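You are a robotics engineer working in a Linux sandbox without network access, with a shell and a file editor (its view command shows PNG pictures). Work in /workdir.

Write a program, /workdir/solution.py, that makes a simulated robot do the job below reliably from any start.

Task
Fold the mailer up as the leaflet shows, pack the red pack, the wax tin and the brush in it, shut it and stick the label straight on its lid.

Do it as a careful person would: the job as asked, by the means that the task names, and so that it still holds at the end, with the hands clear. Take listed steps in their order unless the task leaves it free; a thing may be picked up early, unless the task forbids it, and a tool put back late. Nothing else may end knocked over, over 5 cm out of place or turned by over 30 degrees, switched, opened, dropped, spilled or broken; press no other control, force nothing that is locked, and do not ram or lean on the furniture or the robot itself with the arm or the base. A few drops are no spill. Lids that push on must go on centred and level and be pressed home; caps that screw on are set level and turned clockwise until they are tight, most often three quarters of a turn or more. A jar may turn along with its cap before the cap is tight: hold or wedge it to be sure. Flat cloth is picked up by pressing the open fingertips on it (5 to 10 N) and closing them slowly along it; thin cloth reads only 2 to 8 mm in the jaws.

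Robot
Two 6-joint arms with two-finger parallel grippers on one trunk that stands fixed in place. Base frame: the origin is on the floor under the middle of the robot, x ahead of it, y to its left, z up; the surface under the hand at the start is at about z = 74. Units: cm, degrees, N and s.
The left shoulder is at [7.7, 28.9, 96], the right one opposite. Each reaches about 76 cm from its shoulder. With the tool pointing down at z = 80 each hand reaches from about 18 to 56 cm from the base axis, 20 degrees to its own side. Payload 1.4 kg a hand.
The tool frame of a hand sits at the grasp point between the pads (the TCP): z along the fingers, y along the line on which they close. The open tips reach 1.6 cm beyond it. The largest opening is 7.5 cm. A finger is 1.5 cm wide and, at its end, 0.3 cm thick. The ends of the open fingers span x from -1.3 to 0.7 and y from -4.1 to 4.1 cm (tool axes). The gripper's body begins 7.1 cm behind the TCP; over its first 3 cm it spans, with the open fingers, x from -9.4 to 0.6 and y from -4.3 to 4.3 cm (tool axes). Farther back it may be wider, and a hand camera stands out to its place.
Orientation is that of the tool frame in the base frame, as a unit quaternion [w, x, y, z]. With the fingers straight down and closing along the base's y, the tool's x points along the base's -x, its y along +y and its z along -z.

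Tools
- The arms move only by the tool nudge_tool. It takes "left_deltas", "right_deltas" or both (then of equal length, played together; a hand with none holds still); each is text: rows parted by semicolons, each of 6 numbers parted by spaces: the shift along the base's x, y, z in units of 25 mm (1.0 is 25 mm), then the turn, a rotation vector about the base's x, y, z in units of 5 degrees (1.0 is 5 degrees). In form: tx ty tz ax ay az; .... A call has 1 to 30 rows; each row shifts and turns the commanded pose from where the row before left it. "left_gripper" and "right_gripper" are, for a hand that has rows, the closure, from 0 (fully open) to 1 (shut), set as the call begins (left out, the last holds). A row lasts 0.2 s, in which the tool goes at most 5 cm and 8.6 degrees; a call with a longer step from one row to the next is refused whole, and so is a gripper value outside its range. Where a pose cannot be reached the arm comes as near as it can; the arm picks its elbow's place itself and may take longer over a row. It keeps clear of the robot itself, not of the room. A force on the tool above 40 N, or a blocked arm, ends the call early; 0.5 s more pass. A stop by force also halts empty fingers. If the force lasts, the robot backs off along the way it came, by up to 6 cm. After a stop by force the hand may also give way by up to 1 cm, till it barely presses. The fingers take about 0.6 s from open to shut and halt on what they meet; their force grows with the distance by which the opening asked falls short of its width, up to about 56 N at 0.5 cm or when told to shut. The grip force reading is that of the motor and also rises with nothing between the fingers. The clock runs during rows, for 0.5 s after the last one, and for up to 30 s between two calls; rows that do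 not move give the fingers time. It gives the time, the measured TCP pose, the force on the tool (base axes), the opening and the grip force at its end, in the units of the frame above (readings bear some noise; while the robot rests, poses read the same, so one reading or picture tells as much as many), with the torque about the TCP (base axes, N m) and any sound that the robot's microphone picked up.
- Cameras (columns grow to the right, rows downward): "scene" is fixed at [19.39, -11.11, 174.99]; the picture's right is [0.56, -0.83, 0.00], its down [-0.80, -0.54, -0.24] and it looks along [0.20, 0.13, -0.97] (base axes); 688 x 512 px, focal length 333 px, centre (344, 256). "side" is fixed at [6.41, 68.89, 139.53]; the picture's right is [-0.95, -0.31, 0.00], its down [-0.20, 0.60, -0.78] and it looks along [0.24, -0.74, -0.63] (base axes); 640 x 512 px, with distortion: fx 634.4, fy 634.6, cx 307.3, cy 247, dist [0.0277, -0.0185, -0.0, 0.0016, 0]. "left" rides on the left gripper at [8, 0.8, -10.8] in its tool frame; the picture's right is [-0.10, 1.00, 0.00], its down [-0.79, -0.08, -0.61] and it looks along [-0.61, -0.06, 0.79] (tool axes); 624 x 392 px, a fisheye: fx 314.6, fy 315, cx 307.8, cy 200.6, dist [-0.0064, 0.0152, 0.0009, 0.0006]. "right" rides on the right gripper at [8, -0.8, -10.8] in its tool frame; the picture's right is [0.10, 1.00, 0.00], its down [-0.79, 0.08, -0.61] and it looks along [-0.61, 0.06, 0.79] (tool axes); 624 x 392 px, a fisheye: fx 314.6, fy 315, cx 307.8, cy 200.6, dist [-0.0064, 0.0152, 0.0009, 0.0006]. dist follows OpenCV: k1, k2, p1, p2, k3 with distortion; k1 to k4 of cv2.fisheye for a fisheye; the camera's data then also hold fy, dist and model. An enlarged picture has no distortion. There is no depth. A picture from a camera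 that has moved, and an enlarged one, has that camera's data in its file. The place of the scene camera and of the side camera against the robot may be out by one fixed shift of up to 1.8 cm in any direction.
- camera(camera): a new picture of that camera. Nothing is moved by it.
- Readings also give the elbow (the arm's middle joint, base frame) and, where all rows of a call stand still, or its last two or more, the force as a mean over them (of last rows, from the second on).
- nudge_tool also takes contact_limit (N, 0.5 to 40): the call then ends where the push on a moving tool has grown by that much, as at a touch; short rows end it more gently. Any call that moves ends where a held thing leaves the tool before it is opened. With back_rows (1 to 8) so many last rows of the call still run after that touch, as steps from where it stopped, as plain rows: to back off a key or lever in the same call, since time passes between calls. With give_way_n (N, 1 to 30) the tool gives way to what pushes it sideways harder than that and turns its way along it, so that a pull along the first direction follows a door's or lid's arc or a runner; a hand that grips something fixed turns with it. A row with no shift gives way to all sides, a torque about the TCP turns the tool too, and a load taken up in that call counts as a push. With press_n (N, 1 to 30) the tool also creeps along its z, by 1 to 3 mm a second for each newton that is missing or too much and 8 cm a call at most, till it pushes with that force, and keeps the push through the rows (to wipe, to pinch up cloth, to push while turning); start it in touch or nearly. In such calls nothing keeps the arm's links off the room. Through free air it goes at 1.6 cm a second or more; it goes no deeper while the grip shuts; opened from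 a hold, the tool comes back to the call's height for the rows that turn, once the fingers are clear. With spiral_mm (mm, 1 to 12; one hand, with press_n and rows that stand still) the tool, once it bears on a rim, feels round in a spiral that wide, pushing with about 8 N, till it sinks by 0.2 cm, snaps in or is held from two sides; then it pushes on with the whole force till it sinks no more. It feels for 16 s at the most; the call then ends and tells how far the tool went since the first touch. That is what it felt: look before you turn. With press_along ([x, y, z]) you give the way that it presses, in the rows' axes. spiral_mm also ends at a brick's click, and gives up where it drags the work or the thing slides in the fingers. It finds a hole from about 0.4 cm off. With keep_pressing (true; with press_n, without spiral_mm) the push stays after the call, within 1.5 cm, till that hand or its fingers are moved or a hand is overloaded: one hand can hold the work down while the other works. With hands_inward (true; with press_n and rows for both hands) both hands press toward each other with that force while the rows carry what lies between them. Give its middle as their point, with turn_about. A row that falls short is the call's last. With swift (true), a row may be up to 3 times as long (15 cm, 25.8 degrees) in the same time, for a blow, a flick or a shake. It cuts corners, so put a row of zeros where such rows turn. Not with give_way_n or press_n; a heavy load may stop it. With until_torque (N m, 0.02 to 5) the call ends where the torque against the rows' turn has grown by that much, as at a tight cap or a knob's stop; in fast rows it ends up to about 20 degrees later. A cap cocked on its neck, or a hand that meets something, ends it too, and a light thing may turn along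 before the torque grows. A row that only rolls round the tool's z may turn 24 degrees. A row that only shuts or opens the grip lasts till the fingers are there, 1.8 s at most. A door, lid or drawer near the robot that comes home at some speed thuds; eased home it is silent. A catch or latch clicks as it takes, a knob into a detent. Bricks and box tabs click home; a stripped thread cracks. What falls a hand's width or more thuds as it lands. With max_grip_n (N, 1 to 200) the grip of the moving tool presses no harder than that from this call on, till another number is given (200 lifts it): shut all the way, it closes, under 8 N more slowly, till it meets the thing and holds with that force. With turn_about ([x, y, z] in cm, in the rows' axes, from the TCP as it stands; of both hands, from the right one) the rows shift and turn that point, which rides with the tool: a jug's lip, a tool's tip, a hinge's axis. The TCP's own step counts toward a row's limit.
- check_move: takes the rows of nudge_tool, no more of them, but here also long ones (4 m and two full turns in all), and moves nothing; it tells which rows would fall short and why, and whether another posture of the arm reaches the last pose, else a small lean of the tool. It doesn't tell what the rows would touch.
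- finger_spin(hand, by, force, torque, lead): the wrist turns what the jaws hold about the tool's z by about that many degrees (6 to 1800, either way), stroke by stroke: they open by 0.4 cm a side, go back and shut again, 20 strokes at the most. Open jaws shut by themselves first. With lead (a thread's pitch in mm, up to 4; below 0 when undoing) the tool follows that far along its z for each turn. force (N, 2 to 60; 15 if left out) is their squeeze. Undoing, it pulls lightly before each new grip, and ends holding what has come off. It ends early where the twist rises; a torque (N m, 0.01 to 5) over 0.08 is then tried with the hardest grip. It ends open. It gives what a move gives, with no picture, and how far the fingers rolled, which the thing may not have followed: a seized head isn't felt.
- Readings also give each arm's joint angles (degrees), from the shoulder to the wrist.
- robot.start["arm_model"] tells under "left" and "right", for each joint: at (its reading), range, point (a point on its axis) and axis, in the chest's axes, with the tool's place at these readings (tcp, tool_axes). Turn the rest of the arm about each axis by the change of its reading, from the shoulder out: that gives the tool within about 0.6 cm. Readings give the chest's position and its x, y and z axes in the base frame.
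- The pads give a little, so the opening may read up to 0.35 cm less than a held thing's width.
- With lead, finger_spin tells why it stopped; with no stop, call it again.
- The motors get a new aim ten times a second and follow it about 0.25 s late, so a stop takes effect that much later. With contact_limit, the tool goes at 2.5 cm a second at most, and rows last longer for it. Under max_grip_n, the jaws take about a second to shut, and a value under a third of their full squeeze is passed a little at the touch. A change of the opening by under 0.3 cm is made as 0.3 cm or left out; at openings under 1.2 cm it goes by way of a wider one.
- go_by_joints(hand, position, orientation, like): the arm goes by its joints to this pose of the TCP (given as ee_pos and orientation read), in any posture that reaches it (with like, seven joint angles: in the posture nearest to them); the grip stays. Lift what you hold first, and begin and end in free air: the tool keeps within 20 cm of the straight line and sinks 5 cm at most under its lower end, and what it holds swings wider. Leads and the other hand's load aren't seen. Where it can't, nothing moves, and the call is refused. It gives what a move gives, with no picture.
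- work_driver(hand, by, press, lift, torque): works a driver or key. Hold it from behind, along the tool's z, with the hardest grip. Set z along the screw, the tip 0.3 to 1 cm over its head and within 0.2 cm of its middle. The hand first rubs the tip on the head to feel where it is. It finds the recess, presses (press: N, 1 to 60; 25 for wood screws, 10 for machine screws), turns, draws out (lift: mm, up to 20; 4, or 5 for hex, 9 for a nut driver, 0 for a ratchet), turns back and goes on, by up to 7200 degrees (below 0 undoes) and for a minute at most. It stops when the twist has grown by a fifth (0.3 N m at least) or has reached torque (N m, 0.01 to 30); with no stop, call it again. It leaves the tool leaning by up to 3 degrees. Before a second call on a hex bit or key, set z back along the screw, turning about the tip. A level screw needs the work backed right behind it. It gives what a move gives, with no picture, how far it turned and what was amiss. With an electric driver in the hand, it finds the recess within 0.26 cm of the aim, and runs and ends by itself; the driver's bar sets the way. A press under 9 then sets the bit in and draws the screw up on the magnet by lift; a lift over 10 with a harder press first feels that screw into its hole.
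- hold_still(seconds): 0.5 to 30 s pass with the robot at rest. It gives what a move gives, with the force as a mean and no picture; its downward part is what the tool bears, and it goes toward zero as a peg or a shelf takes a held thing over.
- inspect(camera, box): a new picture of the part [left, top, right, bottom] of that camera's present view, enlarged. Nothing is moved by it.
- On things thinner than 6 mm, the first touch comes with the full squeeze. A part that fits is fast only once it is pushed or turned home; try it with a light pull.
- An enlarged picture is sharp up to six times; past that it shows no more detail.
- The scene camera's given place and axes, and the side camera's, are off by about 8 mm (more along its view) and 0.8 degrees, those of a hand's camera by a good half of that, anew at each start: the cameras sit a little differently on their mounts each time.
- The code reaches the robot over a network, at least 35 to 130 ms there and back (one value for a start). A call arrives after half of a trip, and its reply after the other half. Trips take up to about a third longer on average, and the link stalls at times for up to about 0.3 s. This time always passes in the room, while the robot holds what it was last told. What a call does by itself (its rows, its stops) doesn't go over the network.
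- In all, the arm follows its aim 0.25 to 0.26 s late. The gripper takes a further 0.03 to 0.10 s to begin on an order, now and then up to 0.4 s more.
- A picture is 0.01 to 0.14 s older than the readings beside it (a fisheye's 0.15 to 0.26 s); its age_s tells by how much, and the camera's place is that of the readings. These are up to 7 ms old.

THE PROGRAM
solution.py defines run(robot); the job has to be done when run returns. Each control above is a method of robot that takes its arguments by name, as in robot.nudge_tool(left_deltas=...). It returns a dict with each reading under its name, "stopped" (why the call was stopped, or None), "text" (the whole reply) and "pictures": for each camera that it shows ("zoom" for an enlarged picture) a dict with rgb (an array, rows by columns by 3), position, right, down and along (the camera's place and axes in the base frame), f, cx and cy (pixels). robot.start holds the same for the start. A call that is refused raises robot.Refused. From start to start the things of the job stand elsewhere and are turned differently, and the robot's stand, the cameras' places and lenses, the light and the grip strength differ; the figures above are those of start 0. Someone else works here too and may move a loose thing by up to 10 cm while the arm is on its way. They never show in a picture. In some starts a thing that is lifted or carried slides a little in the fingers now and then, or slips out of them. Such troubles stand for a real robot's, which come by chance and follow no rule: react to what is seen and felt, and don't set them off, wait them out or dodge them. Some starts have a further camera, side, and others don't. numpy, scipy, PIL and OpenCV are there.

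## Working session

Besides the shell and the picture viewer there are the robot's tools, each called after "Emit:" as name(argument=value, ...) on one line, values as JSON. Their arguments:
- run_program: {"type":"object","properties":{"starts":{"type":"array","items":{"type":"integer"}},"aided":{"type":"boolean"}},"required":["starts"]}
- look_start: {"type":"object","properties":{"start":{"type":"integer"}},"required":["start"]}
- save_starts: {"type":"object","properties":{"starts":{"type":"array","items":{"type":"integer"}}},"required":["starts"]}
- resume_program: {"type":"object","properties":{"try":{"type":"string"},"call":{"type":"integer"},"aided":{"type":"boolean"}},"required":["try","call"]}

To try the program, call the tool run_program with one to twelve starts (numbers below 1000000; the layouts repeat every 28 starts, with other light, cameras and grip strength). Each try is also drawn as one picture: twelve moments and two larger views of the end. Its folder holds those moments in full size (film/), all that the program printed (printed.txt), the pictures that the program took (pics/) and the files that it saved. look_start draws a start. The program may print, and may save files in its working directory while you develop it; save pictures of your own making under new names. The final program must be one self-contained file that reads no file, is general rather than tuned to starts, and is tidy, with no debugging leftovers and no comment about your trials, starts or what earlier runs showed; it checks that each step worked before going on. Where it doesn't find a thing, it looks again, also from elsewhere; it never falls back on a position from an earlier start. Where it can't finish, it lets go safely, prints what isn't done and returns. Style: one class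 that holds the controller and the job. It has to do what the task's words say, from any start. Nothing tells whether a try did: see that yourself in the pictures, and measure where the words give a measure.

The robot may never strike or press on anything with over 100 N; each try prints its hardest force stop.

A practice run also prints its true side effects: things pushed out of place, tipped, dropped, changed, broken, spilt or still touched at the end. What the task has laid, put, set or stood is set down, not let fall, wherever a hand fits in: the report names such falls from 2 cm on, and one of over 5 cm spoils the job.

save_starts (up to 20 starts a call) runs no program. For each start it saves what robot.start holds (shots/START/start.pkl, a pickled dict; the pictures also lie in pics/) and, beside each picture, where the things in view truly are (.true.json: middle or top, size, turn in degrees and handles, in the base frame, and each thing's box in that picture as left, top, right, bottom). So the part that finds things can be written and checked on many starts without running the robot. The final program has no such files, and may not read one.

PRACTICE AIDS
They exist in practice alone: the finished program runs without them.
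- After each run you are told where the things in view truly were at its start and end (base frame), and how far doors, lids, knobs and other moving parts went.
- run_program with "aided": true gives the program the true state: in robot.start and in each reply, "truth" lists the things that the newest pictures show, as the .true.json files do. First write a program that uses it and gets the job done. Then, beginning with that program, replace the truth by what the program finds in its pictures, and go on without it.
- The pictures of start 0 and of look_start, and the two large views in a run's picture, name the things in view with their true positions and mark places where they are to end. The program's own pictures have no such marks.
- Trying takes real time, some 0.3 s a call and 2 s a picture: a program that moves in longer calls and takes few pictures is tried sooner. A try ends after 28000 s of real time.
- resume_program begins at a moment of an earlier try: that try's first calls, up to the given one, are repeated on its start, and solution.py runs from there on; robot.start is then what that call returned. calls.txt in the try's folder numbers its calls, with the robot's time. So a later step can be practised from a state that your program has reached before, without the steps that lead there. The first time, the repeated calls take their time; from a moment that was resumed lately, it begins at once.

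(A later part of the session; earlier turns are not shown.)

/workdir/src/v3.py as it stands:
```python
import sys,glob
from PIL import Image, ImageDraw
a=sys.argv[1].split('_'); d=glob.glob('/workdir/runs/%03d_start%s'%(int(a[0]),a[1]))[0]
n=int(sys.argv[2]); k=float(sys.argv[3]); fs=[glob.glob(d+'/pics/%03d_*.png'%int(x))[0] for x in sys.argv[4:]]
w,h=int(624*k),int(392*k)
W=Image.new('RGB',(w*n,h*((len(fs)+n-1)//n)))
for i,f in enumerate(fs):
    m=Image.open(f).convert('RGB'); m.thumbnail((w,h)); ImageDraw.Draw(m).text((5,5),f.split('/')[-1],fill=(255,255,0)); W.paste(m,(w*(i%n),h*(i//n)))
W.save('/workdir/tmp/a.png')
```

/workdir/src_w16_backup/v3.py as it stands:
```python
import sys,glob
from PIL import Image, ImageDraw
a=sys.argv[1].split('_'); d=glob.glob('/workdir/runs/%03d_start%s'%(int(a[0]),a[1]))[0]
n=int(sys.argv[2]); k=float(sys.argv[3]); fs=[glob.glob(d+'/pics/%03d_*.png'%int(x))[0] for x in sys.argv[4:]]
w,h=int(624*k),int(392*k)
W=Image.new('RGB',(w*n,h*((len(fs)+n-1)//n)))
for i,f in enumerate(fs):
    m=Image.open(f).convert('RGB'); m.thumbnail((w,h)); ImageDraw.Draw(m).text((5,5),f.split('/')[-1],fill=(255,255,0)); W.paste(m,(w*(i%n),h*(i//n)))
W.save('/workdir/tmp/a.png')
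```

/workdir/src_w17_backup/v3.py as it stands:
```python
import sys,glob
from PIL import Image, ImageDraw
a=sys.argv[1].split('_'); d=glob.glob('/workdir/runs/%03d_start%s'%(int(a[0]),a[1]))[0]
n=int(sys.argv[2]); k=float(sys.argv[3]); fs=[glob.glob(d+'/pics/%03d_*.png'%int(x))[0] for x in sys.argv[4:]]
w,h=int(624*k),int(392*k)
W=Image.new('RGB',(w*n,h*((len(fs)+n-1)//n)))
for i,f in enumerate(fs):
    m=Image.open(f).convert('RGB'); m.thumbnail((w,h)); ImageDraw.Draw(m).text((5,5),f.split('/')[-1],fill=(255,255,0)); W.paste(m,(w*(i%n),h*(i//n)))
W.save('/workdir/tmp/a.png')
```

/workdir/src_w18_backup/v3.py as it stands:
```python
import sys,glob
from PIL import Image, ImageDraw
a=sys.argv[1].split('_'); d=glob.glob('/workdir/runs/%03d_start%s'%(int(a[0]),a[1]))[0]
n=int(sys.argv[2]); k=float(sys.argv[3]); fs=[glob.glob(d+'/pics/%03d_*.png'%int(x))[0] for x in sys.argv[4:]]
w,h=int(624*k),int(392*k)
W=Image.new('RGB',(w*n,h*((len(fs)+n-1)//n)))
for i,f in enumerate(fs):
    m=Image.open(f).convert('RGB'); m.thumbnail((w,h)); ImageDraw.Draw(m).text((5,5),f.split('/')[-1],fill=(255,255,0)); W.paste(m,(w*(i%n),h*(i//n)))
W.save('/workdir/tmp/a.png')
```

```bash
cd /workdir/src && cat sight.py
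```

```text
GRID = np.stack(np.meshgrid(np.arange(12, 78, 0.5), np.arange(-52, 66, 0.5), TABLE, indexing="ij"), -1)[:, :, 0]


def sample(image, pixels):
    return ndimage.map_coordinates(image, [pixels[..., 1], pixels[..., 0]], order=1, mode="constant")


def fill(image, pixels, value=1):
    cv2.fillPoly(image, [np.round(np.clip(pixels, -5000, 5000) * 16).astype(np.int32)], value, shift=4)
    return image


def colour_cast(picture):
    """How a camera tints the grey table, taken from the least brown of the bright places in front of the robot."""
    pixels = project(picture, camera_pose(picture), block(np.arange(24, 58, 0.5), np.arange(-24, 40, 0.5), TABLE))
    channels = cv2.split(cv2.GaussianBlur(picture["rgb"].astype(np.float32), (0, 0), 2))
    colours = np.column_stack([sample(channel, pixels) for channel in channels]) + 8
    colours = colours[colours.min(1) > 0.55 * np.percentile(colours.min(1), 90)]
    warmth = np.log(colours[:, 0] / colours[:, 2])
    table = np.median(colours[np.abs(warmth - np.percentile(warmth, 10)) < 0.15], 0)
    return (table / table[1]).astype(np.float32)


def make_view(picture, camera, cast, hidden):
    """A picture with its colours measured against the table's, and `card`: 1 on cardboard, -1 off it, 0 where unsure."""
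    rgb = (cv2.GaussianBlur(picture["rgb"].astype(np.float32), (0, 0), 0.8) + 8) / cast
    some = rgb[::4, ::4].reshape(-1, 3)
    plain = some[np.ptp(np.log(some), axis=1) < 0.22]
    plain = plain[plain[:, 1] > max(70, 0.5 * np.percentile(some[:, 0], 95))]
    red, green, blue = np.moveaxis(rgb / (np.median(plain, 0) if len(plain) > 100 else np.percentile(some[:, 0], 95)), 2, 0)
    card = np.clip(np.log(red / blue) / 0.23 - 1, -1, 1)
    sure = (np.abs(np.log(red * blue / green ** 2) + 0.1) < 0.35) & (red > np.where(card > 0, 0.2, 0.55))
    view = SimpleNamespace(picture=picture, camera=camera, red=red, green=green, blue=blue, maps={},
                           card=(card * sure).astype(np.float32), seen=np.ones(card.shape, np.float32))
    if picture.get("model") == "fisheye":
        view.seen = cv2.circle(0 * view.seen, (int(picture["cx"]), int(picture["cy"])), int(picture["f"]), 1, -1)
    for points in hidden:
        view.seen[solid_mask(view, points) > 0] = 0
    view.card *= np.maximum(view.seen, (card > 0) & (red > 0.45))
    return view


@lru_cache(None)
def panel_rim(name):
    """Points around a panel of the flat blank, each followed by one just outside, one farther along and one above."""
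    outline = PANELS[name].outline
    if cv2.contourArea(outline.astype(np.float32), True) < 0:
        outline = outline[::-1]
    rim = []
    for a, b in zip(outline, np.roll(outline, -1, 0)):
        along = np.r_[unit(b - a), 0]
        for point in np.linspace(a, b, int(np.linalg.norm(b - a) / 0.6) + 1, endpoint=False):
            rim.append(np.r_[point, CARD / 2] + CARD / 2 * np.array([0 * UP, np.cross(along, UP), along, UP]))
    return np.array(rim)


def mailer_rims(folds):
    return np.vstack([carry(panel_frame(name, folds), panel_rim(name)) for name in PANELS])


def mailer_mask(view, pixels):
    mask = np.zeros(view.card.shape, np.uint8)
    for outline in np.split(pixels, np.cumsum([len(panel_rim(name)) for name in PANELS])[:-1]):
        fill(mask, outline)
    return mask


def covered(evidence, mask):
    return cv2.mean(evidence, mask)[0] * cv2.countNonZero(mask)


def pixel_size(view, point):
    return np.linalg.norm(point - view.camera[:3, 3]) / view.picture["f"]


def mailer_score(views, frame, rims):
    """Square centimetres of cardboard, less those of other things, that the mailer would cover in the views."""
    points = carry(frame, rims[:, 0])
    return sum(covered(view.card, mailer_mask(view, project(view.picture, view.camera, points))) * pixel_size(view, frame[:3, 3]) ** 2
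               for view in views)


def find_edges(view, camera, rims, reach):
    """For the rim points on the silhouette, how many pixels farther out the cardboard really ends."""
    pixels = project(view.picture, camera, rims)
    out, along, above = np.moveaxis(pixels[:, 1:] - pixels[:, :1], 1, 0)
    normals = unit(along[:, ::-1] * (1, -1))
    normals *= np.sign((normals * out).sum(1))[:, None]
    facing = np.sign(((rims[:, 3] - rims[:, 0]) * (camera[:3, 3] - rims[:, 0])).sum(1))
    pixels = pixels[:, 0] + above * facing[:, None]
    mask = mailer_mask(view, pixels).astype(np.float32)
    chosen = np.flatnonzero((sample(1 - mask, pixels[:, None] + normals[:, None] * vec(3, 6)[:, None]).min(1) > 0.9)
                            & (sample(mask, pixels - 4 * normals) > 0.9))
    offsets = np.arange(-reach - 4, reach + 4.1, 0.5)
    profiles = sample(view.card, pixels[chosen, None] + normals[chosen, None] * offsets[:, None])
    windows = np.lib.stride_tricks.sliding_window_view(profiles, 17, axis=1)
    strength = np.minimum(windows[..., :4].mean(2), -windows[..., -4:].mean(2)) + 0.25 * (windows[..., 6] - windows[..., 10])
    best = (strength - 0.1 * np.abs(offsets[8:-8]) / reach).argmax(1)
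    found = strength.max(1) > 0.6
    windows = windows[np.arange(len(best)), best][found]
    high, low = windows[:, :3].mean(1), windows[:, -3:].mean(1)
    misses = offsets[best[found]] - 0.25 + 0.5 * (windows.sum(1) - 17 * low) / np.maximum(high - low, 0.5)
    telling = (np.abs(profiles[:, [0, -1]]).min(1) > 0.5) | found
    return chosen[found], normals[chosen[found]], misses, telling.sum()


def fit_outline(views, model, spread, reaches=(1.2, 0.8, 0.5, 0.3, 0.25)):
    """Fit the terms of `model(view, terms)`, which gives a camera pose and rim points, to the cardboard's edges."""
    terms, prior = np.zeros(len(spread)), np.diag(np.asarray(spread, float) ** -2)
    for reach in reaches:
        slopes, misses, telling = [], [], 0
        for view in views:
            camera, rims = model(view, terms)
            size = pixel_size(view, rims[:60, 0].mean(0))
            chosen, normals, miss, count = find_edges(view, camera, rims, max(2, round(reach / size)))
            models = [model(view, terms + step) for step in np.vstack([0 * terms, 0.01 * np.eye(len(terms))])]
            across = np.array([(project(view.picture, camera, rims[chosen, 0]) * normals).sum(1) for camera, rims in models])
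            slopes.append((across[1:] - across[0]).T / 0.01 * size)
            misses.append(miss * size)
            telling += count
        slopes, misses, step = np.vstack(slopes), np.concatenate(misses), 0 * terms
        for _ in range(5):
            weighted = slopes.T / (1 + ((misses - slopes @ step) / (reach / 3)) ** 2) / 0.15 ** 2
            step = np.linalg.solve(weighted @ slopes + prior, weighted @ misses - prior @ terms)
        terms = terms + step
    return SimpleNamespace(terms=terms, weight=weighted @ slopes, count=len(misses), share=len(misses) / max(telling, 1))


def place_camera(view, rims, doubt):
    """Where a camera must be to see the mailer as it does, with its aim in doubt by some degrees."""
    points, outside = rims[::4, 0], rims[::4, 0] + 8 * (rims[::4, 1] - rims[::4, 0])
    free = sample(mailer_mask(view, project(view.picture, view.camera, rims[:, 0])), project(view.picture, view.camera, outside)) == 0
    pairs = np.array([points + 0.6 * (points - outside), points - 0.6 * (points - outside)])[:, free]
    soft = cv2.GaussianBlur(view.card, (0, 0), 3)
    steps = np.linspace(-doubt, doubt, 2 * int(min(doubt + 2, 6)) + 1)
    cameras = [view.camera @ pose(rotation=turn(angles)) for angles in block(steps, steps, steps[::2])]
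    start = max(cameras, key=lambda camera: vec(1, -1) @ sample(soft, project(view.picture, camera, pairs)).sum(1))
    fit = fit_outline([view], lambda view, terms: (shifted(start, terms), rims), np.repeat([1.2, doubt / 2], 3), (1.5, 1.2, 0.8, 0.5, 0.3, 0.25))
    fit.camera = shifted(start, fit.terms)
    return fit


def search_mailer(views, places, folds):
    """The place near one of those given at which the mailer's shape best covers the cardboard in the views."""
    rims = mailer_rims(folds)

    def score(place):
        return mailer_score(views, on_table(*place), rims)

    return max((climb(score, start, (2, 2, 8)) for start in sorted(places, key=score)[-4:]), key=lambda found: found[1])[0]


def fit_mailer(views, places, folds, loose):
    """The mailer's place and folds in the views; the `loose` folds may be at any angle, the others are nearly known."""
    folds, place = dict(folds), places[0]
    for starts in (places, None):
        place = search_mailer(views, [place] if starts is None else starts, folds)
        for name in loose:
            angles = np.r_[folds[name], 0, folds["back wall"]] if name == "base" else np.r_[folds[name], np.arange(-12, 125, 6)]
            folds[name] = max(angles, key=lambda angle: mailer_score(views, on_table(*place), mailer_rims({**folds, name: angle}))
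                              - 0.01 * abs(angle - angles[0]))

    def state(terms):
        return on_table(*place + terms[:3]), {name: folds[name] + change for name, change in zip(PANELS, terms[3:])}

    @lru_cache(None)
    def rims(*terms):
        box, angles = state(terms)
        return carry(box, mailer_rims(angles))

    def model(view, terms):
        errors = terms[3 + len(PANELS):].reshape(-1, 6)[[other is view for other in views]][0]
        return shifted(view.camera, errors), rims(*terms[:3 + len(PANELS)])

    spread = [2, 2, 8] + [12 if name in loose else 0.7 for name in PANELS] + [0.1, 0.1, 0.1, 0.25, 0.25, 0.25] * len(views)
    fit = fit_outline(views, model, spread)
    fit.box, fit.folds = state(fit.terms)
    return fit


def find_fingertips(pictures, mount):
    """Pixels of the two open fingertips, which stay put in all pictures of a hand's camera."""
    brightness = np.percentile([picture["rgb"][..., 0] for picture in pictures], 70, axis=0)
    tips = []
    for left, top in project(pictures[0], mount, FINGER_ENDS).astype(int) - 20:
        patch = cv2.resize(brightness[top:top + 40, left:left + 40], None, fx=4, fy=4)
        dark = np.argwhere(patch <= (patch[0].mean() + np.percentile(patch, 3)) / 2)
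        tips.append((dark[dark[:, 0] < dark[0, 0] + 8].mean(0)[::-1] + 0.5) / 4 - 0.5 + (left, top))
    return np.array(tips)


def climb(score, start, steps, rounds=4):
    """Pattern search for the terms with the highest score."""
    terms, steps = np.array(start, float), np.diag(steps).astype(float)
    best = score(terms)
    while rounds:
        trials = terms + np.vstack([steps, -steps])
        scores = [score(trial) for trial in trials]
        if max(scores) > best:
            terms, best = trials[np.argmax(scores)], max(scores)
        else:
            steps, rounds = steps / 2, rounds - 1
    return terms, best


def disc(view, width):
    """A filter's footprint that is about so many centimetres wide on the table."""
    pixels = int(width / pixel_size(view, np.r_[view.camera[:2, 3], TABLE])) | 1
    return cv2.getStructuringElement(cv2.MORPH_ELLIPSE, (pixels, pixels))


def evidence(view, name):
    """For each pixel, from -1 to 1, how much it looks like the named thing; 0 where it is hidden."""
    if name not in view.maps:
        redness, warmth = np.log(view.red / view.green), np.log(view.red / view.blue)
        dark = np.minimum((0.5 - np.maximum(view.red, view.green)) / 0.08, (redness + 0.3) / 0.1)
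        likeness = {
            "red pack": lambda: np.minimum((redness - 0.55) / 0.2, (redness - 0.7 * warmth) / 0.1),
            "wax tin": lambda: np.minimum((-redness - 0.28) / 0.12, (warmth - redness) / 0.06),
            "brush": lambda: np.minimum(np.maximum(dark, (redness - 0.3) / 0.05), (0.2 + 0.6 * warmth - redness) / 0.1),
            "bristles": lambda: np.minimum(dark - 1, np.minimum(0.3 - np.abs(warmth), 0.2 - np.abs(redness)) / 0.05),
            "wood": lambda: np.minimum(np.minimum(redness - 0.18, view.red - 0.52) / 0.05, (0.2 + 0.6 * warmth - redness) / 0.1),
            "wooden rim": lambda: (evidence(view, "wood") > 0) & (evidence(view, "broad card") == 0),
            "broad card": lambda: cv2.dilate(cv2.erode(np.uint8((warmth > 0.3) & (view.red > 0.5)), disc(view, 1.8)), disc(view, 3)),
            "label feeder": lambda: np.where(view.green > 1.15, 0, dark + 0.6),
            "label": lambda: np.minimum((view.blue - 0.8) / 0.2, (0.3 - warmth) / 0.2),
            "leaflet": lambda: (warmth - 0.07) / 0.05 * (view.red > 0.5),
            "table": lambda: np.minimum((0.15 - np.abs(warmth) - np.abs(redness)) / 0.05, (view.green - 0.55) / 0.1),
        }[name]()
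        likeness = np.clip(likeness, -1, 1).astype(np.float32)
        if name == "red pack":
            likeness = cv2.morphologyEx(likeness, cv2.MORPH_CLOSE, disc(view, 4))
        view.maps[name] = likeness * view.seen
    return view.maps[name]


def top_view(views, name, height):
    """The share of the views in which each place of GRID, at this height, looks like the named thing."""
    found, seen = 0, 0.3
    for view in views:
        points = GRID + UP * height
        pixels = project(view.picture, view.camera, points)
        rays = view.camera[:3, 3] - points
        weight = sample(view.seen, pixels) * unit(rays)[..., 2] ** 2 * (rays @ view.camera[:3, 2] < 0)
        found, seen = found + weight * (sample(evidence(view, name), pixels) + 1) / 2, seen + weight
    return found / seen


def solid_mask(view, points):
    mask = np.zeros(view.card.shape, np.uint8)
    points = points[unit(points - view.camera[:3, 3]) @ view.camera[:3, 2] > 0.25]
    if len(points) < 3:
        return mask
    return fill(mask, cv2.convexHull(project(view.picture, view.camera, points).astype(np.float32))[:, 0])


def fit_solid(views, name, places):
    """The best of the places for a loose thing, refined, and how much more it looks like the thing there than around."""
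    body, label = np.maximum(solid_points(name), (-99, -99, TIN_RIM if name == "wax tin" else 0)), carry(LABEL_SEAT, LABEL)

    def total(place, points, kind=None):
        return sum(covered(evidence(view, kind) if kind else view.seen, solid_mask(view, carry(on_table(*place), points))) for view in views)

    def score(place):
        mark = {"label feeder": (label, "label"), "brush": (body, "wooden rim")}.get(name)
        return total(place, body, name) + (3 * total(place, *mark) if mark else 0)

    place, best = max((climb(score, start, (1, 1, 10), 5) for start in sorted(places, key=score)[-3 if name == "label feeder" else -1:]),
                      key=lambda found: found[1])
    wider = body * (1.6, 1.6, 1)
    around = (total(place, wider, name) - total(place, body, name)) / (total(place, wider) - total(place, body) + 1)
    share = (((best if name == "label feeder" else total(place, body, name)) - 100) / (total(place, body) + 100) - around) / 2
    if name == "brush":
        share *= min(1, 6 * (total(place, body, "wood") / (total(place, body) + 1) + 1))
    return on_table(*place), share


def find_thing(views, name, allowed):
    """Where a loose thing stands among the allowed places of GRID, or None."""
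    size = SOLIDS[name].max(0)
    found = top_view(views, name, size[2] - 0.3)
    radius = np.linalg.norm(block(*[np.arange(-9, 9.1, 0.5)] * 2, 0), axis=1).reshape(37, 37)
    inside, ring = radius < size[1], np.abs(radius - 1.2 * size[0] - 1.2) < 0.5
    score = cv2.filter2D(found, -1, inside / inside.sum() - 1.5 * ring / ring.sum()) * allowed
    peaks = np.argwhere((score == ndimage.maximum_filter(score, 13)) & (score > 0.1))
    starts, least = (block((0, -3, 3), (0, -4, 4), (-30, 0, 30)), 0.72) if name == "label feeder" else (block(0, 0, range(-90, 90, 20)), 0.25)
    fits = [fit_solid(views, name, starts + (*GRID[i, j, :2], 0)) for i, j in sorted(peaks, key=lambda peak: score[tuple(peak)])[-4:]]
    frame, share = max(fits, key=lambda fit: fit[1], default=(None, 0))
    return frame if share > least else None


def area_of(view, name, *clouds):
    """Square centimetres of an item that show within the outlines of all the clouds of points."""
    found = evidence(view, "bristles" if name == "brush" else name) > 0
    within = np.all([solid_mask(view, points) for points in clouds], axis=0)
    return np.count_nonzero(found & within) * pixel_size(view, clouds[0].mean(0)) ** 2


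def find_leaflet(views, box):
    """Where the leaflet stands behind the blank."""
    for view in views:
        evidence(view, "leaflet")[mailer_mask(view, project(view.picture, view.camera, carry(box, mailer_rims({})[:, 0]))) > 0] = -1
    return fit_solid(views, "leaflet", block(box[0, 3] + np.arange(28, 50, 5), np.arange(-24, 25, 8), (-20, 0, 20)))[0]


def find_label(views, frame):
    """The pose of the label, seen against the lid near the given frame, or None."""
    def placed(terms):
        return frame @ about(LABEL[0], (0, terms[3], 0)) @ pose((*terms[:2], 0), turn((0, 0, terms[2])))

    def contrast(view, terms):
        inner, outer = (solid_mask(view, carry(placed(terms), LABEL + border * np.sign(LABEL))) for border in (0, 0.7))
        return cv2.mean(view.card, outer & ~inner)[0] - cv2.mean(view.card, inner)[0]

    def score(terms):
        return sum(contrast(view, terms) for view in views) - (terms[3] / 80) ** 2

    starts = np.pad(block((0, -1.5, 1.5), (0, -1.5, 1.5), (0, -12, 12)), ((0, 0), (0, 1)))
    terms = climb(score, max(starts, key=score), (0.6, 0.6, 6, 6), 5)[0]
    return placed(terms) if any(contrast(view, terms) > 0.7 for view in views) else None


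def robot_cover(arm, tool, own):
    """Clouds of points whose hulls cover what an arm hides, from its own camera or from another."""
    fingers = [part.points for part in hand_parts(arm.side, round(arm.width, 1))[:6]]
    clouds = [carry(tool, (points[:, None] + block((0, 0.4), (-0.25, 0.4), (0, 0.3)) * vec(1, np.sign(points[:, 1].mean()), 1)).reshape(-1, 3))
              for points in fingers]
    clouds.append(carry(tool, block((-9.4, -4, 0.6), np.linspace(-7.5, 7.5, 5), (-9, -5))))
    if not own:
        spikes = unit(block(*[(-1, 0, 1)] * 3))
        clouds += [ball[:3] + spikes * (ball[3] + 1) for ball in np.vstack([arm_balls(arm, arm.angles), hand_balls(tool)[8:]])]
    return clouds + [block((4, 16.7), arm.side * (y + vec(0, 2.5, 5)), (79.2, 86.2)) for y in range(0, 42, 4)]
```

```bash
cd /workdir/src && python3 v3.py 161_287 3 0.85 663 665 668 670 686 688 691 694 710 712; awk '$1+0>=585 && $1+0<=660' /workdir/runs/161_start287/calls.txt | cut -c1-60 | tr '\n' ';'
```

```text
585 1036.7 s nudge_tool;586 1036.7 s camera;587 1042.9 s nudge_tool;588 1043.0 s camera;589 1046.5 s nudge_tool;590 1046.6 s camera;591 1049.6 s nudge_tool;592 1050.8 s nudge_tool;593 1050.8 s camera;594 1052.5 s nudge_tool;595 1053.9 s nudge_tool;596 1054.7 s go_by_joints;597 1058.4 s nudge_tool;598 1060.2 s nudge_tool;599 1062.0 s nudge_tool;600 1065.2 s nudge_tool;601 1070.8 s nudge_tool;602 1072.0 s nudge_tool;603 1073.1 s nudge_tool;604 1075.3 s nudge_tool;605 1077.1 s nudge_tool;606 1078.8 s nudge_tool;607 1080.6 s nudge_tool;608 1086.7 s nudge_tool;609 1086.8 s inspect;610 1086.9 s camera;611 1086.9 s camera;612 1088.7 s nudge_tool;613 1092.5 s nudge_tool;614 1092.5 s camera;615 1096.2 s nudge_tool;616 1096.2 s camera;617 1097.6 s nudge_tool;618 1099.0 s nudge_tool;619 1099.8 s go_by_joints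;620 1102.5 s nudge_tool;621 1104.3 s nudge_tool;622 1106.0 s nudge_tool;623 1110.3 s nudge_tool;624 1115.5 s nudge_tool;625 1116.6 s nudge_tool;626 1118.8 s nudge_tool;627 1121.0 s nudge_tool;628 1122.7 s nudge_tool;629 1124.5 s nudge_tool;630 1130.0 s nudge_tool;631 1130.1 s inspect;632 1130.2 s camera;633 1130.2 s camera;634 1132.0 s nudge_tool;635 1137.3 s nudge_tool;636 1137.3 s camera;637 1140.4 s nudge_tool;638 1141.5 s nudge_tool;639 1141.6 s camera;640 1143.0 s nudge_tool;641 1144.4 s nudge_tool;642 1145.2 s go_by_joints;643 1147.9 s nudge_tool;644 1149.7 s nudge_tool;645 1151.5 s nudge_tool;646 1154.7 s nudge_tool;647 1158.8 s nudge_tool;648 1160.9 s nudge_tool;649 1162.7 s nudge_tool;650 1164.3 s nudge_tool;651 1166.0 s nudge_tool;652 1169.7 s nudge_tool;653 1175.0 s nudge_tool;654 1175.0 s inspect;655 1175.1 s camera;656 1175.2 s camera;657 1179.8 s nudge_tool;658 1181.4 s nudge_tool;659 1182.6 s nudge_tool;660 1184.3 s nudge_tool;
```

View /workdir/tmp/a.png

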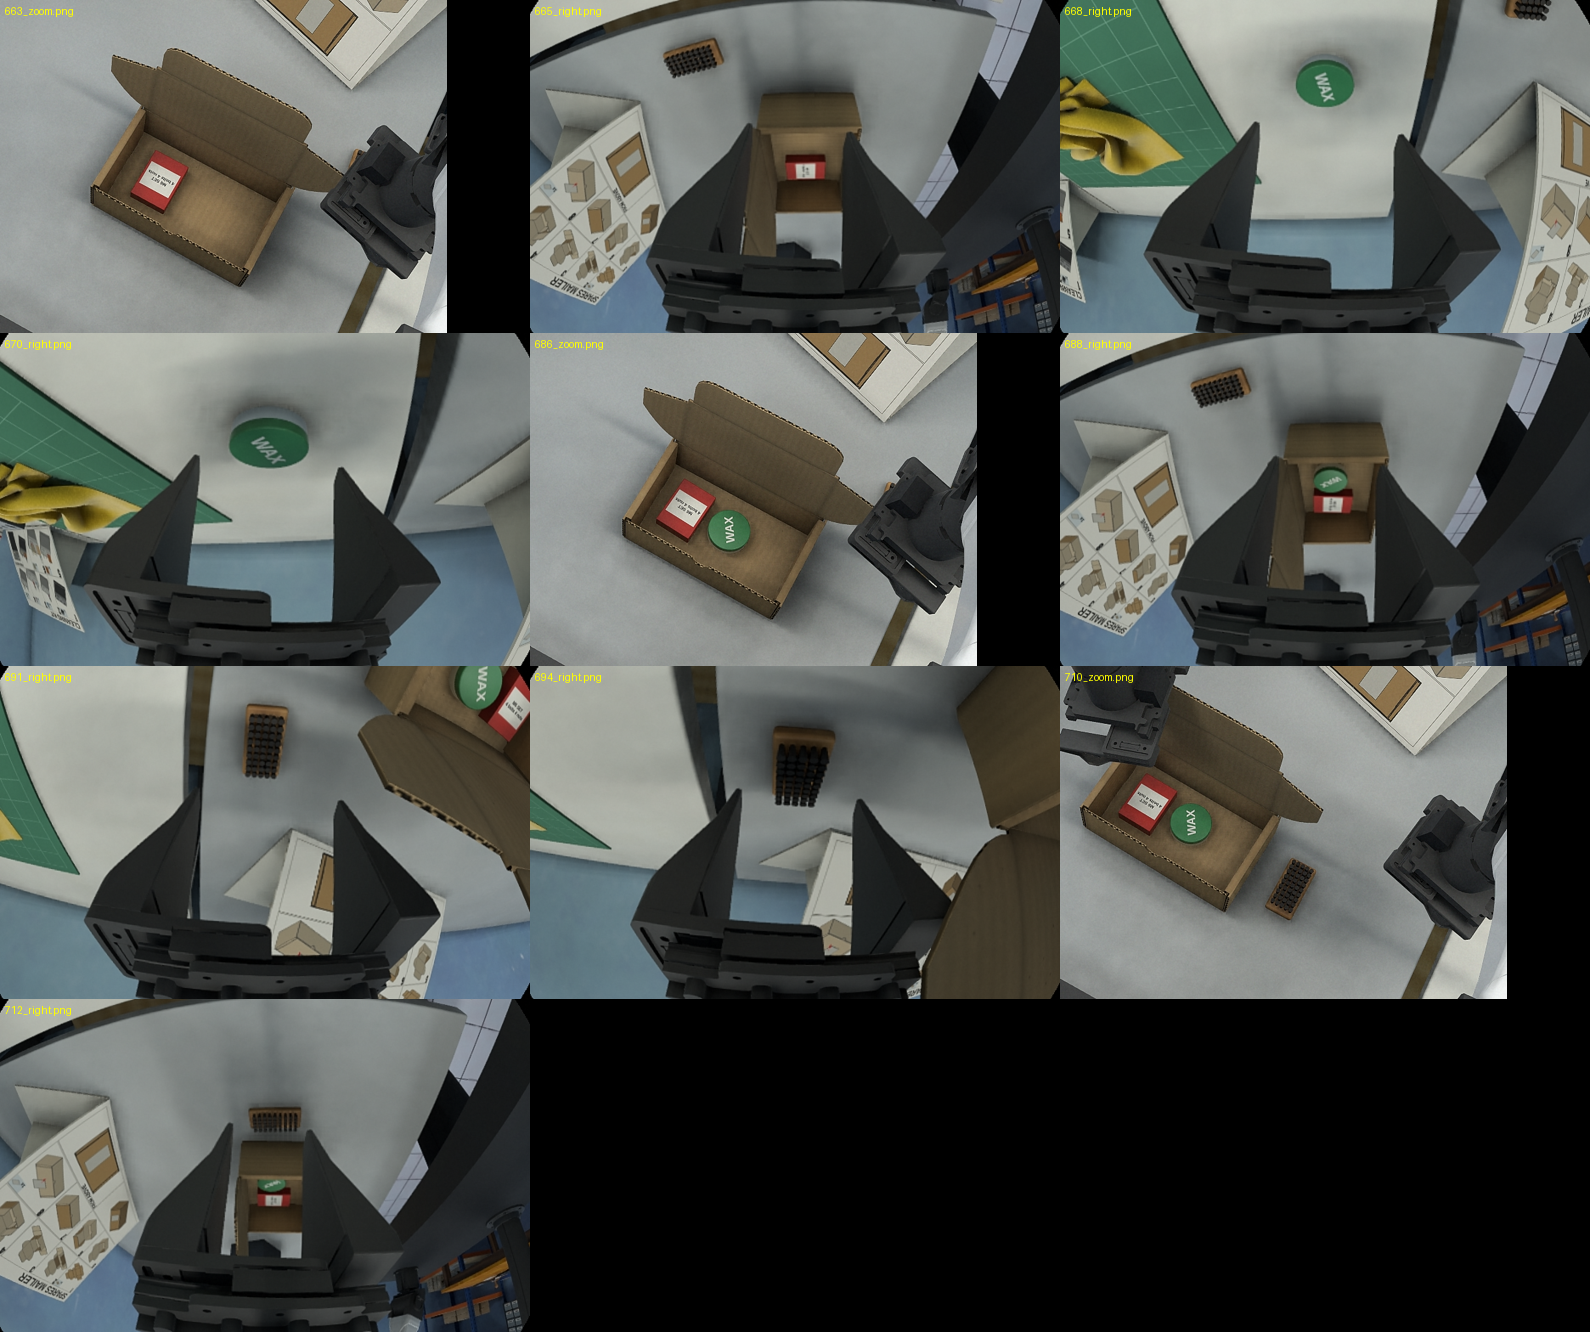

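```bash
cd /workdir/src && cat t35.py | head -30; cat t37.py | head -30; cat lib.py; cat ctl.py
```

```text
from lib import *
import json
from PIL import Image
def pic(r,n):
    f=glob.glob(rundir(r)+'/pics/%03d_*.png'%n if isinstance(n,int) else rundir(r)+'/pics/%s.png'%n)[0]
    j=json.load(open(f[:-3]+'json')); j['rgb']=np.asarray(Image.open(f).convert('RGB')); return j
def pv(r,n,cam='right'):
    p=pic(r,n); return make_view(p,camera_pose(p),colour_cast(pic(r,'000_'+cam)),())
def outline(im,v,frame,name,c=(255,0,255)):
    cv2.polylines(im,[cv2.convexHull(project(v.picture,v.camera,carry(frame,SOLIDS[name])).astype(np.int32))],True,c); return im
g=lambda e:np.repeat((np.clip(e,-1,1)*127+128).astype(np.uint8)[...,None],3,2)
if __name__=='__main__':
    print({k:v for k,v in pic('157_249',823).items() if k!='rgb'})
    ims=[]
    for n in (340,752,823,825):
        v=pv('157_249',n); v.seen[200:]=0; v.seen[140:,:235]=0; v.seen[150:,380:]=0
        f=find_thing([v],'brush',np.linalg.norm(GRID-(34,-40,74),axis=-1)<8)
        print(n,None if f is None else place_of(f))
        im=v.picture['rgb'].copy()
        if f is not None: outline(im,v,f,'brush')
        ims+=[x[20:220,190:450] for x in (im,g(evidence(v,'brush')),g(evidence(v,'wood')))]
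    show(ims,6,1)
from t35 import *
ims=[]
for n in (933,935,955,957):
    v=pv('157_249',n); v.seen[200:]=0; v.seen[140:,:235]=0; v.seen[150:,380:]=0
    e=evidence(v,'bristles')
    ps=pixel_size(v,np.array([38,-4,76.]))
    print(n,np.count_nonzero(e[60:200,200:420]>0)*ps**2)
    ims+=[x[20:220,170:470] for x in (v.picture['rgb'],g(e))]
show(ims,4,1.2)
import pickle,sys,time,glob
for f in('geo','model','sight','const'): exec(open(f'/workdir/src/{f}.py').read())
sys.path.append('/workdir/dev'); from u import mont
np.set_printoptions(precision=2,suppress=True,linewidth=200)
def rundir(r): 
    a=str(r).split('_'); return sorted(glob.glob('/workdir/runs/%s_start%s'%('*' if a[0]=='l' else '%03d'%int(a[0]),a[1] if a[1:] else '*')))[-1]
def recs(r):
    f=open(rundir(r)+'/views.pkl','rb'); o=[]
    while f.peek(1): o.append(pickle.load(f))
    st=pickle.load(open(rundir(r)+'/start.pkl','rb')); c={n:colour_cast(p) for n,p in st['pictures'].items()}
    for d in o: d['cast']=c[d['name']]
    return o
def mk(d):
    p=dict(d['picture']); p['rgb']=cv2.imdecode(p['rgb'],1)[...,::-1].copy(); v=make_view(p,d['camera'],d.get('cast',1),())
    v.seen*=np.unpackbits(d['seen'])[:v.card.size].reshape(v.card.shape); v.card*=np.maximum(v.seen,(v.card>0)&(v.red>.45)); v.d=d; return v
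def draw(v,box=None,folds=None,ev=False):
    d=v.d; im=v.picture['rgb'].copy() if ev is False else np.repeat((np.clip(v.card if ev is True else ev,-1,1)*127+128).astype(np.uint8)[...,None],3,2)
    box=d['box'] if box is None else box
    if box is not None:
        for q in project(v.picture,v.camera,carry(box,mailer_rims(d['folds'] if folds is None else folds)[:,0])): cv2.circle(im,tuple(np.clip(q,-9,999).round().astype(int)),1,(255,0,255))
    cv2.putText(im,'%d %s'%(d['n'],d['name']),(5,25),0,.9,(255,255,0),2); return im
def show(ims,n=3,k=.7): mont(ims,'/workdir/tmp/a.png',n,k)


class Trouble(Exception):
    """A step did not work out."""


class MailerJob:
    """Drives both arms; folds, packs, shuts and labels the mailer."""

    def __init__(self, robot):
        self.robot = robot
        self.reply = robot.start
        self.arms = {name: make_arm(robot.start, name) for name in HANDS}
        self.left, self.right = self.arms.values()
        for arm in self.arms.values():
            arm.command = read_pose(robot.start, arm.name)
            arm.trim = np.zeros(6)
            arm.push = np.zeros(3)
            arm.mount = inverse(arm.command) @ camera_pose(robot.start["pictures"][arm.name])
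            arm.tips = None
            arm.adrift = False
        self.scene_error = np.eye(4)
        self.cameras = HANDS
        self.casts = {name: colour_cast(robot.start["pictures"][name]) for name in ("scene", *HANDS)}
        self.box = on_table(33, 0)
        self.folds = dict.fromkeys(PANELS, 0.0)
        self.things = {}
        self.bare = None
        self.clicked = False
        self.nip_places = {name: cycle((-0.75, -1.0, -0.5)) for name in PANELS}
        self.scan_shifts = cycle(((0, 0, 0), (0, 0, 0), (0, 5, -4), (4, -4, -2), (-4, 0, -5)))
        self.take(robot.start)

    # Motion

    def take(self, reply):
        self.reply = reply
        self.clicked |= "click" in reply.get("text", "")
        for arm in self.arms.values():
            angles = np.array(reply[arm.name + "_joint angles"])[JOINTS]
            tool, places, axes = chain(arm, angles)
            slope = np.c_[np.radians(np.cross(axes, tool[:3, 3] - places)), axes].T
            miss = difference(read_pose(reply, arm.name), tool)
            arm.angles = angles + np.clip(np.linalg.lstsq(slope, miss, rcond=1e-3)[0], -0.06, 0.06)
            arm.width = reply[arm.name + "_gripper_width"]
        return reply

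    def where(self, arm):
        return true_pose(arm, arm.angles, arm.way)

    def aimed(self, arm):
        return true_pose(arm, arm.aim, 0.0)

    def order(self, arm, aim, push):
        """The pose to command so that the arm comes to rest at `aim` and pushes with `push`."""
        tool, places, axes = chain(arm, aim)
        friction = FRICTION * vec(1, 0.3 + 0.07 * weight_torques(arm, aim)[1], 1, 1, 1, 1)
        lead = DROOP + arm.trim + arm.way * (friction + PLAY)
        angles = aim + lead + np.cross(axes, tool[:3, 3] - places) @ push / 100 / GAIN
        return chain(arm, np.clip(angles, arm.limits[:, 0] - 0.5, arm.limits[:, 1] + 0.5))[0]

    def send(self, orders, rest=2, **options):
        """Play lists of commanded poses, one list for each hand named."""
        arms = [self.arms[name] for name in orders]
        ahead = list(zip(*(poses + poses[-1:] * rest for poses in orders.values())))
        while ahead:
            rows, done, last = [], [], [arm.command for arm in arms]
            for index, poses in enumerate(ahead):
                steps = np.array([difference(*pair) for pair in zip(poses, last)])
                parts = int(max(1, np.ceil(np.linalg.norm(steps.reshape(-1, 2, 3), axis=2) / vec(4.9, 8.4)).max()))
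                if len(rows) + parts > 30:
                    break
                rows, done, last = rows + [steps / parts / np.repeat([2.5, 5], 3)] * parts, done + [index] * parts, poses
            text = {arm.name + "_deltas": ";".join(" ".join("%.5f" % x for x in row[i]) for row in rows) for i, arm in enumerate(arms)}
            try:
                reply = self.take(self.robot.nudge_tool(**text, **options))
            except self.robot.Refused as refusal:
                reply = {**self.reply, "stopped": str(refusal)}
            short = [key + " " + str(reply[key]) for key in reply if "out of reach" in key]
            if short: self.log('SHORT', short[0][-90:])
            for arm in arms:
                arm.adrift |= bool(short)
            short = [text for text in short for cm, degrees in re.findall(r"by ([\d.]+) cm and ([\d.]+) deg", text)
                     if float(cm) > 1 or float(degrees) > 12]
            for arm, commanded in zip(arms, last):
                arm.command = read_pose(reply, arm.name) if reply["stopped"] or short else commanded
            if "left the tool" in (reply["stopped"] or ""):
                row = re.search(r"row (\d+)", reply["stopped"])
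                ahead = ahead[done[int(row[1]) - 1 if row else -1]:]
            elif reply["stopped"] or short:
                for arm in arms:
                    arm.aim, arm.push, arm.trim, arm.adrift = arm.angles.copy(), np.zeros(3), np.zeros(6), True
                raise Trouble(reply["stopped"] or short[0])
            else:
                ahead = ahead[done[-1] + 1:]

    def move(self, paths, speed=8.0, push=None, grip=None, within=None, **options):
        """Lead the real tools through lists of poses, all hands in step."""
        paths = {name: [self.aimed(self.arms[name])] + (list(p) if isinstance(p, list) else [p]) for name, p in paths.items()}
        tracks = {name: [] for name in paths}
        stages = max(map(len, paths.values())) - 1
        ramp = max(np.linalg.norm((push or {}).get(name, 0) - self.arms[name].push) for name in paths) / 2.0
        for k in range(stages):
            legs = {name: (p[min(k, len(p) - 1)], p[min(k + 1, len(p) - 1)]) for name, p in paths.items()}
            gaps = {name: difference(b, a) for name, (a, b) in legs.items()}
            rows = [max(np.linalg.norm(gap[:3]) / (0.2 * speed), np.linalg.norm(gap[3:]) / min(7.5, 1.2 * speed)) for gap in gaps.values()]
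            count = int(max(1, ramp / stages, *np.ceil(rows)))
            for name in paths:
                tracks[name] += [shifted(legs[name][0], gaps[name] * (i + 1) / count) for i in range(count)]
        aims = {}
        for name, track in tracks.items():
            aims[name] = [self.arms[name].aim]
            for goal in track:
                aim, miss = solve(self.arms[name], goal, aims[name][-1])
                if miss > 0.5:
                    raise Trouble("the %s arm cannot reach %s %s" % (name, goal[:3, 3].round(), aim.round()))
                aims[name].append(aim)
        self.play(aims, push, grip, within, **options)

    def play(self, aims, push=None, grip=None, within=None, **options):
        """Lead the arms through lists of joint angles."""
        orders = {}
        for name in aims:
            arm = self.arms[name]
            pushes = np.linspace(arm.push, (push or {}).get(name, np.zeros(3)), len(aims[name]))
            orders[name] = []
            for aim, arm.push in zip(aims[name][1:], pushes[1:]):
                way = np.clip(arm.way + (aim - arm.aim) / 0.1, -1, 1)
                arm.trim *= np.exp(-np.abs(aim - arm.aim) / 8 - np.abs(way - arm.way))
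                arm.aim, arm.way = aim, way
                orders[name].append(self.order(arm, aim, arm.push))
            arm.adrift |= arm.push.any()
        options.update({name + "_gripper": float(np.clip(1 - width / 7.5, 0, 1)) for name, width in (grip or {}).items()})
        self.send(orders, **options)
        if within:
            self.settle(list(aims), within)

    def settle(self, names, within):
        """In free air, correct the commands till the tools rest where they should."""
        for _ in range(3):
            orders = {}
            for name in names:
                arm = self.arms[name]
                if np.linalg.norm(difference(self.aimed(arm), self.where(arm))[:3]) > within:
                    miss = arm.aim + PLAY * arm.way - arm.angles
                    off = np.abs(miss) > vec(0.15, 0.2, 0.2, 0.35, 0.4, 0.8)
                    same = miss * arm.way > 0
                    arm.trim = np.where(off, np.where(same, arm.trim + 0.8 * miss, -0.1 * np.sign(miss)), arm.trim)
                    arm.way = np.where(off, np.sign(miss), arm.way)
                    orders[name] = [self.order(arm, arm.aim, arm.push)]
            if not orders:
                break
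            self.send(orders)

    def urge(self, goals, most=16, axes=(0, 0, 1), rounds=6, **options):
        """Bring hands to poses against a resistance along the given axes, pushing harder where they fall short."""
        push = {name: self.arms[name].push for name in goals}
        for _ in range(rounds):
            self.move(goals, 4, push, **options)
            misses = {name: (goal - self.where(self.arms[name]))[:3, 3] * axes for name, goal in goals.items()}
            push = {name: np.clip(push[name] + np.clip(2.6 * miss, -3, 3), -most, (most, most, 0)) for name, miss in misses.items()}
            if all(np.linalg.norm(push[name] - self.arms[name].push) < 0.9 for name in goals):
                break

    def postures(self, arm, goal, slack=0.4):
        """Joint angles that reach the goal, or None."""
        wrist = carry(goal, (-4.4, 0, -16.6)) - arm.points[0]
        seed = vec(np.degrees(np.arctan2(wrist[1], wrist[0])), 25, 100, 45, 90, 0)
        halfway = shifted(goal, difference(true_pose(arm, seed, 0.0), goal) / 2)
        angles, miss = solve(arm, goal, solve(arm, halfway, seed)[0])
        return angles if miss < slack else None

    def route(self, arm, goal, width, extra):
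        """Joint angles along a way to the goal that keeps clear of everything known."""
        end = self.postures(arm, goal)
        if end is None:
            raise Trouble("the %s arm cannot reach %s" % (arm.name, goal[:3, 3].round()))
        obstacles = self.obstacles(arm)
        wide = max(arm.width, width or 0)
        nodes = [arm.aim, end]
        ends = [(self.aimed(arm), room(arm, arm.aim, wide, obstacles)), (goal, room(arm, end, wide, obstacles))]

        def marks(angles):
            return carry(chain(arm, angles)[0], [(0, 0, 0), (10, 0, -12), (-9, 0, -8)])

        def free(a, b):
            count = int(max(np.abs(b - a) @ vec(0.7, 0.5, 0.5, 0.4, 0.3, 0.2) / 2.0, 2))
            for share in np.random.default_rng(0).permutation(np.arange(1, count + 1) / count):
                angles = a + (b - a) * share
                due = min(gap - 0.25 + 0.15 * np.linalg.norm(marks(angles) - marks(node), axis=1).min() for node, (_, gap) in zip(nodes, ends))
                if room(arm, angles, wide, obstacles) < min(2.0 + extra, due):
                    return False
            return True

        known, rng = {}, np.random.default_rng(1)
        for attempt in range(6):
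            for node, (frame, _) in zip(nodes[:2], ends):
                steps = [np.r_[UP * rise - back * frame[:3, 2], 0, 0, 0] for rise, back in ((6, 0), (14, 0), (24, 0), (0, 7), (8, 8))]
                if attempt > 1:
                    steps = rng.normal((-2, 6 * arm.side, 12, 0, -10, 0), (7, 10, 8, 15, 15, 25), (8, 6))
                nodes += [solve(arm, shifted(frame, step), node)[0] for step in steps if attempt]
            flat = np.array([marks(node).ravel() for node in nodes])
            cost = cdist(flat, flat) + 0.1 * cdist(nodes, nodes) + 5
            while True:
                for (i, j), passable in known.items():
                    cost[i, j] = cost[j, i] = cost[i, j] * passable
                before = dijkstra(cost, indices=1, return_predecessors=True)[1]
                if before[0] < 0:
                    break
                route = [0]
                while route[-1] != 1:
                    route.append(before[route[-1]])
                legs = list(zip(route, route[1:]))
                if all(known[leg] if leg in known else known.setdefault(leg, free(nodes[leg[0]], nodes[leg[1]])) for leg in legs):
                    aims = [arm.aim]
                    for i, j in legs:
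                        count = int(max(np.linalg.norm(marks(nodes[i]) - marks(nodes[j]), axis=1).max() / 2.6, np.abs(nodes[i] - nodes[j]).max() / 7)) + 1
                        aims += [*np.linspace(nodes[i], nodes[j], count + 1)[1:], nodes[j]]
                    return aims
        raise Trouble("no clear way for the %s arm to %s" % (arm.name, goal[:3, 3].round()))

    def anchor(self, arm):
        """Name the commanded pose outright, as it is in doubt after a push or a move that fell short."""
        command = self.order(arm, arm.aim, np.zeros(3))
        x, y, z, w = Rotation.from_matrix(command[:3, :3]).as_quat().tolist()
        with suppress(self.robot.Refused):
            self.take(self.robot.go_by_joints(hand=arm.name, position=command[:3, 3].tolist(), orientation=[w, x, y, z],
                                              like=list(self.reply[arm.name + "_joint angles"])))
            arm.command, arm.push, arm.adrift = command, np.zeros(3), False

    def relax(self, arm):
        """End a push, and leave the hand where it is."""
        arm.aim, arm.push, arm.adrift = arm.angles - PLAY * arm.way, np.zeros(3), True
        self.anchor(arm)
        if arm.adrift:
            self.go(arm, self.aimed(arm), rest=0)

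    def travel(self, arm, goal, grip=None, extra=0.0, **options):
        for attempt in range(3):
            if arm.adrift or np.linalg.norm((self.where(arm) - self.aimed(arm))[:3, 3]) > 1.3:
                self.anchor(arm)
            aims = self.route(arm, goal, grip, extra + attempt)
            try:
                return self.play({arm.name: aims}, grip=None if grip is None else {arm.name: grip}, **options)
            except Trouble:
                if attempt == 2:
                    raise

    def obstacles(self, arm, but=None):
        other = self.other(arm)
        found = [balls(block((15.5, 13, 10, 7, 4), np.arange(-42, 42, 2), (80.2, 82.7, 85.2)), 2),
                 balls(block(6, (-30, 30), (88, 92, 96)), 7.5), arm_balls(other, other.angles), hand_balls(self.where(other))]
        if "label feeder" not in self.things:
            found.append(balls(block(np.arange(20, 60, 4), np.arange(-40, 56, 4), TABLE + 3), 4.7))
        else:
            found.append(balls(carry(self.things["label feeder"], LABEL_END)))
        found.append(balls(self.mailer_points(self.box), CARD / 2))
        return np.vstack(found + [balls(carry(frame, solid_points(name)), 0.3) for name, frame in self.things.items() if name != but])

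    def other(self, arm):
        return self.left if arm is self.right else self.right

    def at(self, point, rotation, tip=TIP):
        return self.box @ tip_at(point, rotation, tip)

    def go(self, arm, path, speed=12, press=None, grip=None, **options):
        """Move one hand; `press` is a downward force, or a force in the mailer's frame."""
        push = None if press is None else {arm.name: -UP * press if np.isscalar(press) else self.box[:3, :3] @ press}
        self.move({arm.name: path}, speed, push, None if grip is None else {arm.name: grip}, **options)

    def jaws(self, arm, width, force=200):
        """Set the opening; under a force limit the fingers are slow, so wait till they stand."""
        for rest in (4, 5, 4, 4):
            before = arm.width
            self.move({arm.name: self.aimed(arm)}, push={arm.name: arm.push}, grip={arm.name: width}, max_grip_n=force, rest=rest)
            if force == 200 or arm.width < width + 0.35 or before - arm.width < 0.9:
                break

    def rise(self, arm, height):
        if arm.push.any():
            self.go(arm, pose(0.7 * UP) @ self.where(arm), speed=3, rest=0)
        self.go(arm, pose(height * UP) @ self.aimed(arm))

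    def park(self, arm):
        self.travel(arm, pose((32, 40 * arm.side, 97), lean(arm, 50, 5)), 7.5, max_grip_n=200)
```

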